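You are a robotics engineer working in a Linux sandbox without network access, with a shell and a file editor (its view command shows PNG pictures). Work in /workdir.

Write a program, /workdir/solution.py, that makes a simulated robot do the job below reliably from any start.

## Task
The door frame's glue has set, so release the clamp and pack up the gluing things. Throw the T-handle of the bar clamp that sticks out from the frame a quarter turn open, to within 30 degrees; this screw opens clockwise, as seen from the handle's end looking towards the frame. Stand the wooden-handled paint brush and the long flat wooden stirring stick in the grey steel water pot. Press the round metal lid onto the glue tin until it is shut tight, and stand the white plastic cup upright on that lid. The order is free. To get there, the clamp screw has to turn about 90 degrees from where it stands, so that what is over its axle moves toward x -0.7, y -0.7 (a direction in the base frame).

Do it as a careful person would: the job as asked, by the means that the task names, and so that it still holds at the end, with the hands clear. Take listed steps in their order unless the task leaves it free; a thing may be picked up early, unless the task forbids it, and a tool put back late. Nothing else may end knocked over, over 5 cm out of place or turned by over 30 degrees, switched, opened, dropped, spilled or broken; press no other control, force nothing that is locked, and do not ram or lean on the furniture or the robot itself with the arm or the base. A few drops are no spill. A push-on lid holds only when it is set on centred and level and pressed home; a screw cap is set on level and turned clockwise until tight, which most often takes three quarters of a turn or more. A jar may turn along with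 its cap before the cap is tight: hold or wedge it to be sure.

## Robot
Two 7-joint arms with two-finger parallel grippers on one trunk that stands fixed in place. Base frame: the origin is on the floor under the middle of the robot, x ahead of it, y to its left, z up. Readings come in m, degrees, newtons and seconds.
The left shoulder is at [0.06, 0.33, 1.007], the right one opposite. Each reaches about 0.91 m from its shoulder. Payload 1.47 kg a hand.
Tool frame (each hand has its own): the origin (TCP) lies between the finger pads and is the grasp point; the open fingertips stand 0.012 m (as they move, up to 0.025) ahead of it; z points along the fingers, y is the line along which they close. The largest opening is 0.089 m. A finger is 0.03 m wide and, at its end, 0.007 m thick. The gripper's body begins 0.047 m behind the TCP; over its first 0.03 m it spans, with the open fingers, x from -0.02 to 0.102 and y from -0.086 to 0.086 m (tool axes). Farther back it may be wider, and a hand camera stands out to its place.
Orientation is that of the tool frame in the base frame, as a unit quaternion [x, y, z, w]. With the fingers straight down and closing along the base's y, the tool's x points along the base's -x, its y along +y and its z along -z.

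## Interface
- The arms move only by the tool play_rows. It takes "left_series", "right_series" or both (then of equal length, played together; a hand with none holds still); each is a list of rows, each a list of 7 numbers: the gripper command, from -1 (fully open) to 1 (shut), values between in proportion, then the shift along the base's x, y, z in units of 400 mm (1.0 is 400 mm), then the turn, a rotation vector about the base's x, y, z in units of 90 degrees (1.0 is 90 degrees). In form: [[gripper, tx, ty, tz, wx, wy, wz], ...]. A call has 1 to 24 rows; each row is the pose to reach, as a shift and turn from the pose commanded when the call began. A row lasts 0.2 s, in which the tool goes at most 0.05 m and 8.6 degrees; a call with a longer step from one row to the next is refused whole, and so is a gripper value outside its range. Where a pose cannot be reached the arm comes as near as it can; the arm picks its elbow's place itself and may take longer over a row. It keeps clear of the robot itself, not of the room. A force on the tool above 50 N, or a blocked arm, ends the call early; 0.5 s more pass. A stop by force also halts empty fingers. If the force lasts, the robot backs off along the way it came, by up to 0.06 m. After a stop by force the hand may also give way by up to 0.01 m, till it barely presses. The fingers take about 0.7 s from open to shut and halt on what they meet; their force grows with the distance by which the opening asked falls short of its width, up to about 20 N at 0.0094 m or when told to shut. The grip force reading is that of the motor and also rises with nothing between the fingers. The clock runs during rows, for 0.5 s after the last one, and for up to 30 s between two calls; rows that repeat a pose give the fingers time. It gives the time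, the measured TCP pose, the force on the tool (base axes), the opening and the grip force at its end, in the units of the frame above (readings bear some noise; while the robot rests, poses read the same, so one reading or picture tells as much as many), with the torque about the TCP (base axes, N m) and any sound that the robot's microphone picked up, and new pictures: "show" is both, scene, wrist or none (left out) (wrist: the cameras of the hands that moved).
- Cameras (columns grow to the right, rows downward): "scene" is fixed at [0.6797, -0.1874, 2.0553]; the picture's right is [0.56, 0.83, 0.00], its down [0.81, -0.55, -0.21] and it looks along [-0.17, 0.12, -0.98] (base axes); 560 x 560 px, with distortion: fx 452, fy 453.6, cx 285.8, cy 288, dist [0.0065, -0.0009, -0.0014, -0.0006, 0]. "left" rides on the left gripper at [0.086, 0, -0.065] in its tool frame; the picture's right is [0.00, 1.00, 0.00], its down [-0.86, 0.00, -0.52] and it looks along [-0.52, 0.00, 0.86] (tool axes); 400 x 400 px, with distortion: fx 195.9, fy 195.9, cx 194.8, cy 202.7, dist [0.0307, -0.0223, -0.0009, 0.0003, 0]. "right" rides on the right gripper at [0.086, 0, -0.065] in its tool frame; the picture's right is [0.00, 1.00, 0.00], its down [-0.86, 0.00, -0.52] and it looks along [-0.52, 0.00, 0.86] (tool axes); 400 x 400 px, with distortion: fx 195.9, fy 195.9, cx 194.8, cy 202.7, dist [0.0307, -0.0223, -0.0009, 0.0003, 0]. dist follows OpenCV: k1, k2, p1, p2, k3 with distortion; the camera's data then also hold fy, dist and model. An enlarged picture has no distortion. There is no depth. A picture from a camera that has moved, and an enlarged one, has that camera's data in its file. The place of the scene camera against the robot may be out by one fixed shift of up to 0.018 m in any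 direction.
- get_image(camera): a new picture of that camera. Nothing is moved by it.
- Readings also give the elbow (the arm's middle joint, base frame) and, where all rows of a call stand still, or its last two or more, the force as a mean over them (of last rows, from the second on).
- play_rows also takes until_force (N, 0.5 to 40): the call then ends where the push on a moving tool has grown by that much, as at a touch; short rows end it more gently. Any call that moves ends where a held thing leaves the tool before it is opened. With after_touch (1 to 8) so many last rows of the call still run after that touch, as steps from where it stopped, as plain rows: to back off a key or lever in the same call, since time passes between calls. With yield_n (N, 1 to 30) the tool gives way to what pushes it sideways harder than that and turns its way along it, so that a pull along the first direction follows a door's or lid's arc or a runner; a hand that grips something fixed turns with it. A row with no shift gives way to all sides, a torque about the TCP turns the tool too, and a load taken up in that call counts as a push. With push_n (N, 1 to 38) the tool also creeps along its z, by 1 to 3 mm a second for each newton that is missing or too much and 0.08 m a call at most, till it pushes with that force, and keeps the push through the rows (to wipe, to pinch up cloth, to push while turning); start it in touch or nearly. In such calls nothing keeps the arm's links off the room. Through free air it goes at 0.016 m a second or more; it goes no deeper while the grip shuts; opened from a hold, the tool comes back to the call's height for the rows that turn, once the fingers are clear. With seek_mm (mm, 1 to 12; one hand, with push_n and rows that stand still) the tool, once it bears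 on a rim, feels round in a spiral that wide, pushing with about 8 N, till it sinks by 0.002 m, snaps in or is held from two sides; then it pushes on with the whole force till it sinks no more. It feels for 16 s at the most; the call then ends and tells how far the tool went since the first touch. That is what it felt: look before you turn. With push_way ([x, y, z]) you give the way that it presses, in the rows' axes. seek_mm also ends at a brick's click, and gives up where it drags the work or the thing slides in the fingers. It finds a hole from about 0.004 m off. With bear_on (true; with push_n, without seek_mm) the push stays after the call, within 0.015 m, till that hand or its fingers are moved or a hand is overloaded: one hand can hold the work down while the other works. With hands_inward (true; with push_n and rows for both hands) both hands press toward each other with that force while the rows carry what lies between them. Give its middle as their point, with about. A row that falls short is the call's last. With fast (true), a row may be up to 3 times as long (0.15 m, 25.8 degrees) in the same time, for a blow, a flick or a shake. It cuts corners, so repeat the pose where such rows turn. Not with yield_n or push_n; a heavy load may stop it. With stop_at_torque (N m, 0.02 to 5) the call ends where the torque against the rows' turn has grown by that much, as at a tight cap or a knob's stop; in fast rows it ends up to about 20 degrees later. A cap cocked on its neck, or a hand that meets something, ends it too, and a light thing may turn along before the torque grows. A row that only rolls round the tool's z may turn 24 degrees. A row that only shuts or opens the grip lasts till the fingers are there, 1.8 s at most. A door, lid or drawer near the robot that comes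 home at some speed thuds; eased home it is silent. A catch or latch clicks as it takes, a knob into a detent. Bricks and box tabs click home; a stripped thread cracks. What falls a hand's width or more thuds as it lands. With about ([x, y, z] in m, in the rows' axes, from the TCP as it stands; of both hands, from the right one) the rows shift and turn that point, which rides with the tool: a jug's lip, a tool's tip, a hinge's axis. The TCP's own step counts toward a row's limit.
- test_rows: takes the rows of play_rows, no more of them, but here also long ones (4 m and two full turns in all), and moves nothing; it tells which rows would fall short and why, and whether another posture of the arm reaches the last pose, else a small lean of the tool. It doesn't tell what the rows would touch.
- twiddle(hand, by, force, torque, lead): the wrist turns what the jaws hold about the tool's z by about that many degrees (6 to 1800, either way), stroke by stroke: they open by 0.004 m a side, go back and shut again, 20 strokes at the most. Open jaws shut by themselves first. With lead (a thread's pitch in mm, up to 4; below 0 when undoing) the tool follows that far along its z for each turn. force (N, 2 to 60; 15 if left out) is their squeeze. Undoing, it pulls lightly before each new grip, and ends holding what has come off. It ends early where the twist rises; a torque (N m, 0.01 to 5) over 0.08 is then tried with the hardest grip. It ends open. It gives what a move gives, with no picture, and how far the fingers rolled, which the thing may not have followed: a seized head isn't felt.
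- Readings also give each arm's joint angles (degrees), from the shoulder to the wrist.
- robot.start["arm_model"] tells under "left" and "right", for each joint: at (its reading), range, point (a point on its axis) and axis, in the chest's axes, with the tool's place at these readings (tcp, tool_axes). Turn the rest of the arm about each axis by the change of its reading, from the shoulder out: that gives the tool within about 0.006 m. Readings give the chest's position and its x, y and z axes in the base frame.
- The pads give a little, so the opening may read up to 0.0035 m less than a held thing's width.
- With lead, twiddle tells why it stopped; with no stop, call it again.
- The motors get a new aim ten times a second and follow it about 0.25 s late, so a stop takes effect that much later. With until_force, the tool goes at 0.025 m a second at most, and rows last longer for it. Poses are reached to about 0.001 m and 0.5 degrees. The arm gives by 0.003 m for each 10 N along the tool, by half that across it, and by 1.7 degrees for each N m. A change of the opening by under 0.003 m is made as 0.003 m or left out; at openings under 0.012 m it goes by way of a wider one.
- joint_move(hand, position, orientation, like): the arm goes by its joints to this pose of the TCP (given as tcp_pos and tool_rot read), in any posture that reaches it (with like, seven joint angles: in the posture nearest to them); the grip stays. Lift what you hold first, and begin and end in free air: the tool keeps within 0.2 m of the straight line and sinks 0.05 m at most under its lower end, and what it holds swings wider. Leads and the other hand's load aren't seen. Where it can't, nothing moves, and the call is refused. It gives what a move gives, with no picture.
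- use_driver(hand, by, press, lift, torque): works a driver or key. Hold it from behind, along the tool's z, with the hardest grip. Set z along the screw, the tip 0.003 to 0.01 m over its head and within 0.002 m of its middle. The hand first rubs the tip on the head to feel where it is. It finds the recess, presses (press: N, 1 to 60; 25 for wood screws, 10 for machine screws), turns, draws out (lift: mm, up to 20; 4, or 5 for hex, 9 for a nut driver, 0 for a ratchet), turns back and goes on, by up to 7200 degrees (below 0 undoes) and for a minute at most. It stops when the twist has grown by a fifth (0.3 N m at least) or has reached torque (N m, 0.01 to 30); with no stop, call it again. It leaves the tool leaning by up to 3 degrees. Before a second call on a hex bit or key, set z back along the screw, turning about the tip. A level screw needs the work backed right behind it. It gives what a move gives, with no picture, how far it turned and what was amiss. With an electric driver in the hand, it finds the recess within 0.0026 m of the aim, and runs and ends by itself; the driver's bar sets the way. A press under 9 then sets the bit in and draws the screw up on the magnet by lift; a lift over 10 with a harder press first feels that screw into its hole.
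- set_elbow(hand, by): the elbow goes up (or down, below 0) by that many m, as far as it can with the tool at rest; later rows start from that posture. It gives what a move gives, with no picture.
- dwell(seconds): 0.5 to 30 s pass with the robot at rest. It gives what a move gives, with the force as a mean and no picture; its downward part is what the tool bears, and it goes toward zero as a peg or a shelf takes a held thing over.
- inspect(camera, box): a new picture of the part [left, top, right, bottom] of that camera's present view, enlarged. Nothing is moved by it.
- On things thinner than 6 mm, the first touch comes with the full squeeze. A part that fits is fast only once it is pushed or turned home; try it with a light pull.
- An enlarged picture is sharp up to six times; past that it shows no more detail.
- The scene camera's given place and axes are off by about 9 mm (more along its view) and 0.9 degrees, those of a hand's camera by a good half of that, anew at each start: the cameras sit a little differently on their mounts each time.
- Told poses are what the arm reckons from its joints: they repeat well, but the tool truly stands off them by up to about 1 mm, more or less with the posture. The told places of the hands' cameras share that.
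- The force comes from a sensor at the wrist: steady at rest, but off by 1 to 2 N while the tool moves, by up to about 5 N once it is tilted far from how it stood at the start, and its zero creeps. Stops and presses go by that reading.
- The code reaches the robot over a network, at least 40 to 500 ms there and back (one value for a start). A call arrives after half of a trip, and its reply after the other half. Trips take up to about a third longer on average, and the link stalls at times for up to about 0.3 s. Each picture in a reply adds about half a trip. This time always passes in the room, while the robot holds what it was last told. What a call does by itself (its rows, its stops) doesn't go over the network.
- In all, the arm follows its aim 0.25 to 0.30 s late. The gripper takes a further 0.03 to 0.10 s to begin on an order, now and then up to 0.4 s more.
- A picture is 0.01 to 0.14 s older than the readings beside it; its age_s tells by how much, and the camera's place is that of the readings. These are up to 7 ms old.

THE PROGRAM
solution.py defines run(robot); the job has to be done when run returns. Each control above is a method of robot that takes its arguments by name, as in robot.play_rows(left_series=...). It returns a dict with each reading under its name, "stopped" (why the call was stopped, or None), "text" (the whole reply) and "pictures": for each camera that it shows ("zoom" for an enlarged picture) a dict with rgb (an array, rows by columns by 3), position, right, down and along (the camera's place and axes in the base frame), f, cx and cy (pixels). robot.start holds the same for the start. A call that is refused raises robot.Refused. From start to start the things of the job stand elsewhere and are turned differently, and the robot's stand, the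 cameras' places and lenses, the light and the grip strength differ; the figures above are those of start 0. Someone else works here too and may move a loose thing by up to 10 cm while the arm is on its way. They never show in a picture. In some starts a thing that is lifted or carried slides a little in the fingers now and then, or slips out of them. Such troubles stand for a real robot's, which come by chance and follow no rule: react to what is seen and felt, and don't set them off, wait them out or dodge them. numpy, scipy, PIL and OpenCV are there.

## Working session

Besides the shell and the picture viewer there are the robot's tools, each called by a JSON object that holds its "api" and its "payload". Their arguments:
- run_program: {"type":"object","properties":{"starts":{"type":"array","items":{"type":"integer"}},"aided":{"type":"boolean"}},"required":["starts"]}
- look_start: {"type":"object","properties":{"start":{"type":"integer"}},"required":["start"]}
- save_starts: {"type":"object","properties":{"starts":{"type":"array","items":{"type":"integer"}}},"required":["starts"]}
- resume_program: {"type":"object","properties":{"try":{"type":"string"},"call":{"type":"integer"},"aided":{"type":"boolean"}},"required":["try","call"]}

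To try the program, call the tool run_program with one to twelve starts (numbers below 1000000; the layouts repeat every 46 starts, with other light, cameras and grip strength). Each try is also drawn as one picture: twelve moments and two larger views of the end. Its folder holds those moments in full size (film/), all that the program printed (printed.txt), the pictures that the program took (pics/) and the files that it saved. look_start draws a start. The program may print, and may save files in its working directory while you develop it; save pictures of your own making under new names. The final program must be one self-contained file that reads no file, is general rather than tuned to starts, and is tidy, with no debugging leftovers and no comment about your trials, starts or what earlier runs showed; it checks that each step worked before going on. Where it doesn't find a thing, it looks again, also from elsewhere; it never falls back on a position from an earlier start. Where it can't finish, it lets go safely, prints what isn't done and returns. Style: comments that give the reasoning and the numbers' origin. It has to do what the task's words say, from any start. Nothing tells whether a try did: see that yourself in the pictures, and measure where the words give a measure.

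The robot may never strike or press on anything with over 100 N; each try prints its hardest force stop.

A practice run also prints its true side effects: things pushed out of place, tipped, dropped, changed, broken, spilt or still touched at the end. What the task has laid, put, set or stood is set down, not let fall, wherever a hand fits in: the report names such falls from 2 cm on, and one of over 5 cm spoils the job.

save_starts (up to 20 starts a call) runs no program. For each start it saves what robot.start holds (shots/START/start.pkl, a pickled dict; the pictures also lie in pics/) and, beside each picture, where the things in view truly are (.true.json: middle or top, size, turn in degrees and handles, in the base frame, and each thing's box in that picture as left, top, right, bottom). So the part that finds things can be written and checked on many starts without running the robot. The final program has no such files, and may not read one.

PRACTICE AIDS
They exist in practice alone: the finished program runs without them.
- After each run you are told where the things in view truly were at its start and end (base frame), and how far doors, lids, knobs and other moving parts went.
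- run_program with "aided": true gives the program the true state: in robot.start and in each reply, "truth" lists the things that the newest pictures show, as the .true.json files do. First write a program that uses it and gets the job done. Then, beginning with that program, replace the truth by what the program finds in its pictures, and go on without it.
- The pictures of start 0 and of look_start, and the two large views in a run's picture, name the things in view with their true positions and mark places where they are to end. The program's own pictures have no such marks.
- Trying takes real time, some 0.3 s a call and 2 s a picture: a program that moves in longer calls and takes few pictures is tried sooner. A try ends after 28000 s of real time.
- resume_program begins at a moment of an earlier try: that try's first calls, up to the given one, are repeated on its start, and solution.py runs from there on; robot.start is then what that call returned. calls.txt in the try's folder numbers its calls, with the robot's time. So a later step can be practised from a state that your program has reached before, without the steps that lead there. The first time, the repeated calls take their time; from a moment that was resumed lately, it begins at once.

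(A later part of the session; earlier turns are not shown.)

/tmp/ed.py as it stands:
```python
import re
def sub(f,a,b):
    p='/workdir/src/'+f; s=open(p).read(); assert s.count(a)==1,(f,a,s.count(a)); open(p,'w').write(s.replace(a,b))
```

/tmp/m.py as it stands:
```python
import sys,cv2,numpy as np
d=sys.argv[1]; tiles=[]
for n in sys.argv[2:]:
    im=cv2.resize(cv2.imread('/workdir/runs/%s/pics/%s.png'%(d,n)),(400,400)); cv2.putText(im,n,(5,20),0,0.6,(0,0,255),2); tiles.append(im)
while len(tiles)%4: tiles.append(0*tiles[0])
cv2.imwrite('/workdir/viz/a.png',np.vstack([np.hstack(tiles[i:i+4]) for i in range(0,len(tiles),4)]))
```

```bash
cd /workdir; wc -l src/*; ls runs | tail -15; ls /tmp/ed.py /tmp/m.py /tmp/fr.pkl
```

```text
   149 src/a_head.py
   240 src/b_plan.py
   142 src/c_arm.py
   314 src/d1_see.py
   294 src/d2_eyes.py
  1022 src/e_job.py
  2161 total
060_start1120
061_start1120
062_start1120
063_start552
063_start556
063_start560
063_start564
063_start568
063_start572
063_start576
063_start580
063_start584
063_start588
063_start592
063_start596
/tmp/ed.py
/tmp/fr.pkl
/tmp/m.py
```

```bash
cd /workdir; cat src/d2_eyes.py
```

```text
# ---------------------------------------------------------------------- looking for the things

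THICKNESS = {"tin": TIN_TOP - BENCH, "lid": LID_THICK, "cup": CUP_HEIGHT, "pot": POT_TOP - BENCH,
             "brush": 0.017, "stick": 0.008}
# How far a camera may sit off its told mount, by the robot's specification: shifts (m) and turns
# (radians) in its own axes.
MOUNT_SPREADS = {"scene": np.array([0.015, 0.015, 0.02, 0.012, 0.012, 0.012]),
                 "left": np.array([0.004, 0.004, 0.005, 0.007, 0.007, 0.007]),
                 "right": np.array([0.004, 0.004, 0.005, 0.007, 0.007, 0.007])}


def bench_solids(frame):
    """The bench and the door frame on it, from the stile's outer corner and the way that it runs."""
    def block(along, outward, top):
        centre = frame.place + np.mean(along) * frame.along + np.mean(outward) * frame.across
        return Solid(centre, top, 0.0, frame.azimuth, (np.ptp(along) / 2, np.ptp(outward) / 2))
    return {"bench": block((-1.0, 2.0), (-1.5, BENCH_MARGIN), BENCH),
            "stile": block((0.0, 2.0), (-STILE_WIDTH, 0.0), FRAME),
            "rail": block((0.12, 0.27), (-1.0, -STILE_WIDTH), FRAME),
            "clamp": block((0.18, 0.23), (0.0, 0.35), 0.86),
            "wall": block((-2.0, 2.0), (1.5, 2.0), 2.5), "shelf": block((-2.0, -1.2), (-2.0, 2.0), 2.5)}


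class Eyes:
    """Where the things were last seen, and what has been learnt about the cameras.

    Looks are taken with an arm's hand camera, or with the scene camera where no arm is given.
    """

    def __init__(self, robot, arms):
        self.robot, self.arms, self.things = robot, arms, {}
        self.mounts = {camera: np.zeros(6) for camera in MOUNT_SPREADS}
        self.sightings = []

    def picture(self, arm=None):
        camera = arm.side if arm else "scene"
        if arm:
            balls = np.vstack([finger_balls(arm.width), HAND_BALLS[:6]])
            balls = np.column_stack([apply(arm.pose, balls[:, :3]), balls[:, 3]])
        else:
            balls = np.vstack([np.column_stack(each.chain.balls(each.posture, each.width)) for each in self.arms])
        return Picture(camera, self.robot.get_image(camera=camera)["pictures"][camera], self.mounts[camera], balls)

    def enlarge(self, picture, place, extent):
        """A new picture of the part around the place, if that is much smaller than the whole."""
        corners = picture.project(place + 1.2 * extent * np.array([flat(azimuth) for azimuth in range(0, 360, 45)]))
        half = max(np.ptp(corners, axis=0).max() / 2, picture.size / 12)      # sharp up to six times
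        if half > picture.size / 2.6:
            return picture
        middle = corners.mean(0).clip(half, picture.size - half)
        reply = self.robot.inspect(camera=picture.camera, box=[int(each) for each in (*middle - half, *middle + half)])
        return Picture(picture.camera, reply["pictures"]["zoom"], self.mounts[picture.camera], picture.balls)

    def through_pot(self, name, thing):
        """Whether this would be a rod that lies through the pot; one that leans in it looks so."""
        if name not in ("brush", "stick") or "pot" not in self.things:
            return False
        line = Solid(thing.place, POT_TOP, 0.0, thing.azimuth, (SHAPES[name].extent, 0.0))
        return line.distance(self.things["pot"].place) < POT_RADIUS - 0.005

    def confirm(self, name, picture, guesses):
        """Fit the guesses and note the best that is surely the thing; gives its score, or else 0.

        A coarse picture is enlarged for this.
        """
        best, best_score, fit = None, 0.0, Picture.fit_stick if name == "stick" else Picture.fit_lying
        if name == "cup" and "pot" in self.things:      # seen at a slant, the pot's rim can pass for the cup's
            guesses = [guess for guess in guesses if apart(guess.place, self.things["pot"].place) > 0.05]
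        fits = [best_fit(picture.fit_lying(shape, guess) for shape in outlines(name, guess)) for guess in guesses]
        for thing, score in sorted(fits, key=lambda each: -each[1])[:3]:
            shape = outlines(name, thing)[0]
            if score > 0.5 * shape.sure and best_score < shape.sure + 0.12:
                coarse = score < shape.sure or picture.pixel_at(thing.place) > 0.0013
                close = self.enlarge(picture, thing.place, shape.extent) if coarse else picture
                thing, score = best_fit(fit(close, each, thing) for each in outlines(name, thing))
                if score >= max(best_score, shape.sure) and not self.through_pot(name, thing):
                    best, best_score = thing, score
        if best:
            self.things[name] = best
            sight = (best.place - picture.eye) @ picture.pose[:3, :3]
            self.sightings.append((name, picture.camera, picture.told, sight, best.place[2]))
        return best_score

    def region(self, name):
        """The middle and the reach of where a thing can be; all are near the frame's corner."""
        if name == "frame":
            return np.array([0.45, 0.0, FRAME]), 0.65
        frame = self.things["frame"]
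        if name == "handle":
            return at_height(frame.place + 0.2 * frame.along + 0.42 * frame.across, AXLE), 0.1
        return at_height(frame.place - 0.17 * frame.along - 0.3 * frame.across, BENCH), 0.45

    def support(self, places, name):
        """The height of what a thing with its middle at these places would rest on."""
        solids = [bench_solids(self.things["frame"])[part] for part in ("bench", "stile", "rail")]
        under = self.things.get({"lid": "tin", "cup": "lid"}.get(name))
        if under and under.place[2] > TIN_TOP - 0.01:       # the open tin would not bear the cup
            solids.append(Solid(under.place, TIN_TOP if name == "lid" else LID_SHUT, TIN_RADIUS))
        return np.max([solid.top * (solid.distance(places * [1, 1, 0]) == 0) for solid in solids], 0)

    def sweep(self, name, picture, centre, reach, state=""):
        """Guesses for a thing within reach of the centre, on whatever it may rest there."""
        thickness = CUP_AXIS if state == "fallen" else THICKNESS[name]
        grid, guesses = level_grid(centre, np.arange(-reach, reach, 0.02)), []
        supports = self.support(grid, name)
        for height in np.unique(supports[supports > 0]):
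            low, high = grid[supports == height].min(0), grid[supports == height].max(0)
            middle = at_height((low + high) / 2, height + thickness)
            shape = outlines(name, Thing(middle, state=state))[0]
            guesses += picture.search(shape, middle, (high - low).max() / 2 + 0.02,
                                      np.arange(0, shape.symmetry or 1, 3), 4 if height == BENCH else 2,
                                      lambda places: self.support(places, name) == height)
        return [replace(guess, state=state) for guess in guesses]

    def find(self, name, picture, region=None):
        """Search all of the picture where the thing can be, or else the region that is given."""
        shape, (centre, reach) = SHAPES[name], region or self.region(name)
        if name == "frame":
            return self.confirm(name, picture, picture.search(shape, centre, reach, np.arange(0, 360, 2), 2))
        if name == "handle":
            azimuths = self.things["frame"].azimuth - 90 + np.array([-2, 0, 2])
            return self.confirm(name, picture, picture.search(shape, centre, reach, azimuths, 3))
        guesses = self.sweep(name, picture, centre, reach)
        # Floor that shows between the bench's boards can pass for the stick's edge, so its face comes first.
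        if name == "brush" or name == "stick" and not any(picture.fit_stick(shape, each)[1] > 0.9 for each in guesses):
            # On its edge it scores over 0.8, and other thin things up to 0.7.
            shape, height = SHAPES[f"fallen {name}"], ON_EDGE if name == "brush" else BENCH + THICKNESS[name]
            raised = picture.search(shape, at_height(centre, height), reach, np.arange(0, shape.symmetry, 3), 4)
            guesses += [replace(each, state="fallen") for each in raised if picture.fit_lying(shape, each)[1] > 0.8]
        score = self.confirm(name, picture, guesses)
        if score or name != "cup" or name not in self.things:
            return score
        # A fallen cup's outline changes much with the line of sight, so it is sought patch by patch.
        guesses = self.sweep(name, picture, centre, reach, "upturned")
        for patch in level_grid(centre, np.arange(0.08 - reach, reach, 0.15)).reshape(-1, 3):
            guesses += self.sweep(name, picture, patch, 0.08, "fallen")
        # Seen at a slant of 50 degrees or more, a standing cup has the same outline.
        return self.confirm(name, picture, [each for each in guesses if unit(picture.eye - each.place)[2] > 0.72])

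    def follow(self, name, picture, reach=0.13):
        """Search near where the thing was, at the same height; someone may have moved it by 0.1."""
        last = self.things[name]
        shapes = outlines(name, last)
        azimuths = last.azimuth + (np.arange(-45, 46, 3) if shapes[0].symmetry else np.zeros(1))
        guesses = [replace(each, state=last.state) for shape in shapes
                   for each in picture.search(shape, last.place, reach, azimuths, 3)]
        if name == "stick":     # from close by both ends may be hidden; then it has not moved lengthwise
            guesses = [replace(each, place=each.place + ((last.place - each.place) @ each.along) * each.along)
                       for each in guesses]
        return self.confirm(name, picture, [last] + guesses)

    def unmoved(self, name, picture):
        """Whether a thing that may be mostly hidden by the robot shows where it was."""
        last = self.things[name]
        seen, score = best_fit(picture.fit_lying(replace(shape, shown=0.2), last) for shape in outlines(name, last))
        return score >= SHAPES[name].sure and apart(seen.place, last.place) < 0.008

    def look(self, arm, name):
        """The thing as the hand's camera sees it now, or else the scene camera."""
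        last, picture = self.things[name], self.picture(arm)
        if not (self.follow(name, picture) or self.unmoved(name, picture) or self.follow(name, self.picture())):
            raise Trouble(f"the {name} is not where it was")
        seen = self.things[name]
        if name == "stick":     # which end is the pointed one is better seen from afar
            seen.azimuth = last.azimuth + wrap(2 * (seen.azimuth - last.azimuth)) / 2
        return seen

    def moved(self, name):
        """Whether the scene camera sees that a thing has been moved.  If not, the closer look stands."""
        last, scene = self.things[name], self.picture()
        there = self.unmoved(name, self.enlarge(scene, last.place, SHAPES[name].extent))
        # Where the arm hides it, the tin's lower rim can pass for a lid, but scores under 0.6.
        if not there and self.follow(name, scene) > 0.66 and apart(self.things[name].place, last.place) > 0.015:
            return True
        self.things[name] = last
        return False

    def calibrate(self):
        """Work out how the cameras really sit, from things that were seen from several sides.

        The mounts are set so that all lines of sight to one thing meet at its known height.
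        """
        sightings = [each for each in self.sightings if not SHAPES[each[0]].symmetry]
        names, spreads = sorted({each[0] for each in sightings}), np.concatenate(list(MOUNT_SPREADS.values()))

        def mounts(values):
            return dict(zip(MOUNT_SPREADS, (values[:len(spreads)] * spreads).reshape(-1, 6)))

        def misses(values):
            result, twists = [values[:len(spreads)]], mounts(values)
            places = dict(zip(names, values[len(spreads):].reshape(-1, 2)))
            for name, camera, told, sight, height in sightings:
                eye, point = apply(told @ twist(twists[camera]), np.array([np.zeros(3), sight]))
                result.append((onto(eye, point, height) - self.things[name].place)[:2] / 0.0005 - places[name])
            return np.concatenate(result)
        values = np.zeros(len(spreads) + 2 * len(names))
        for loss in ("soft_l1", "cauchy"):      # the last ignores a thing that was moved meanwhile
            values = least_squares(misses, values, loss=loss, f_scale=2.0).x
        self.mounts = mounts(values)

    def bar_angle(self, arm):
        """How far the T-handle has turned from level, as both the hand's and the scene camera see it."""
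        handle, shape, angles = self.things["handle"], SHAPES["handle"], np.arange(-40, 140, 6)
        freedom = np.diag([0.003, 0.003, 0.001, 0.03, 0.0, 0.0])
        guesses = [handle.pose @ pose(np.zeros(3), turn([angle, 0, 0])) for angle in angles]
        fits = [[picture.fit(shape, guess, freedom, 0.01) for guess in guesses]
                for picture in (self.picture(arm), self.enlarge(self.picture(), handle.place, 0.11))]
        best = np.sum([[score for _, score in each] for each in fits], 0).argmax()
        placed, score = best_fit(each[best] for each in fits)
        if score < shape.sure:
            raise Trouble("the clamp's handle cannot be made out")
        self.things["handle"] = replace(handle, place=at_height(placed[:3, 3], AXLE))
        return float(angles[best])

    def in_hand(self, arm, name, held, end):
        """A held rod's pose in the hand, where it may have slid or pivoted about the finger pads.

        The camera sees its face, so its distance and its pitch show in how wide it looks.  With
        end -1 the rod is held the other way round.
        """
        picture, face = self.picture(arm), pose(THICKNESS[name] / 2 * UP, np.eye(3))
        shape = SHAPES[name].of_kind(EITHER)        # the room behind it is now lighter, now darker
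        shape.pieces *= [end, end, 1, end, end, 1, 1, 1, 1]
        pads = (np.linalg.inv(held @ face) @ [0, 0, 0.012, 1])[:3] * [1, 0, 0]
        turns = np.array([[0, 0.05, 0], [0, 0, 0.02]])
        slides = np.diag([0.004, 0.001, 0.002, 0.0, 0.0, 0.0])[:3]
        freedom = np.vstack([slides, np.hstack([np.cross(pads, turns), turns])])
        fits = [picture.fit(shape, arm.pose @ held @ face @ twist(pitch * freedom[3]), freedom, 0.004)
                for pitch in (0, -1.5, 1.5, -3, 3)]
        placed, score = best_fit(fits)
        seen = np.linalg.inv(arm.pose) @ placed @ np.linalg.inv(face)
        # The fit's own error puts the rod's foot up to 7 mm off, so less than that is no slip.
        foot = np.array([[shape.extent, 0.0, 0.0]])
        return seen if score > 0.5 and np.linalg.norm(apply(seen, foot) - apply(held, foot)) > 0.007 else held

    def stands(self, name, before, after):
        """Whether a rod stands in the pot, from scene pictures taken before and after it was put there.

        Each way to lean on the rim is tried: where the rod's upper part would show, the picture
        has to have changed, and to be the colour of wood when set against the bench.
        """
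        pot, length = self.things["pot"], 2 * SHAPES[name].extent
        styles = np.array(list(product(range(0, 360, 4), range(3, 31, 3))))
        outward = np.array([flat(azimuth) for azimuth in styles[:, 0]])[:, None]
        lean = np.radians(styles[:, 1])[:, None, None]
        runs = (length - THICKNESS["pot"] - np.linspace(0.02, 0.08, 9))[:, None]
        points = pot.place + 0.026 * outward + runs * (np.sin(lean) * outward + np.cos(lean) * UP)
        bench = np.nanmedian(after.plan(self.region("pot")[0], 20, 0.01), (0, 1))
        tones = after.tones_at(points)
        signs = np.minimum(strength(WOOD, tones - bench), strength(EITHER, tones - before.tones_at(points)))
        return np.nan_to_num(signs).clip(0, 1).mean(1).max() > 0.6

    def toppled(self, name, before, after):
        """Whether a rod has newly come to lie close by the pot, where it can pass for standing in it.

        One that leans far out of the pot can in turn pass for lying, but by less than 0.15.
        """
        last = self.things[name]
        if self.find(name, after, (at_height(self.things["pot"].place, BENCH), 0.2)) > SHAPES[name].sure + 0.15:
            seen = self.things[name]
            if best_fit(before.fit_lying(shape, seen) for shape in outlines(name, seen))[1] < 0.5:
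                return True
        self.things[name] = last
        return False

    def clutter(self, picture, known):
        """Solids for whatever else lies on the bench and is not hidden by the known solids.

        Wooden tools and rags are lighter than the bench and at least as warm, a tape measure is
        blue, and a pencil red.
        """
        cell, cells = 0.004, 140
        centre = self.region("pot")[0] + 0.02 * UP
        places, tones = level_grid(centre, np.arange(-cells, cells + 1) * cell), picture.plan(centre, cells, cell)
        free = (self.support(places, "pot") == BENCH) & np.isfinite(tones[..., 0])
        for height, solid in product(np.arange(BENCH, 1.11, 0.03), known):
            if height < solid.top + 0.02:
                free &= solid.distance(onto(picture.eye, places, height) * [1, 1, 0]) > 0.015
        light, red, yellow = np.moveaxis(tones - np.median(tones[free], 0), -1, 0)
        # For each kind: where it shows, its least width and length in cells, its margin and its height.
        kinds = (((light > 0.35) & (red + yellow > 0.0), 5, 0, 0.007, 0.065),
                 (red + yellow < -0.6, 2, 0, 0.03, 0.065),
                 (red - yellow > 0.17, 1, 10, 0.007, 0.01))
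        solids = []
        for odd, thinnest, shortest, radius, height in kinds:
            odd = cv2.morphologyEx((odd & free).astype(np.uint8), cv2.MORPH_OPEN, np.ones((thinnest, thinnest)))
            for outline in cv2.findContours(odd, cv2.RETR_EXTERNAL, cv2.CHAIN_APPROX_SIMPLE)[0]:
                (x, y), sides, azimuth = cv2.minAreaRect(outline)
                if max(sides) >= shortest:
                    middle, halves = places[round(y), round(x)], cell * np.array(sides) / 2
                    solids.append(Solid(middle, BENCH + height, radius, azimuth, halves))
        return solids
```

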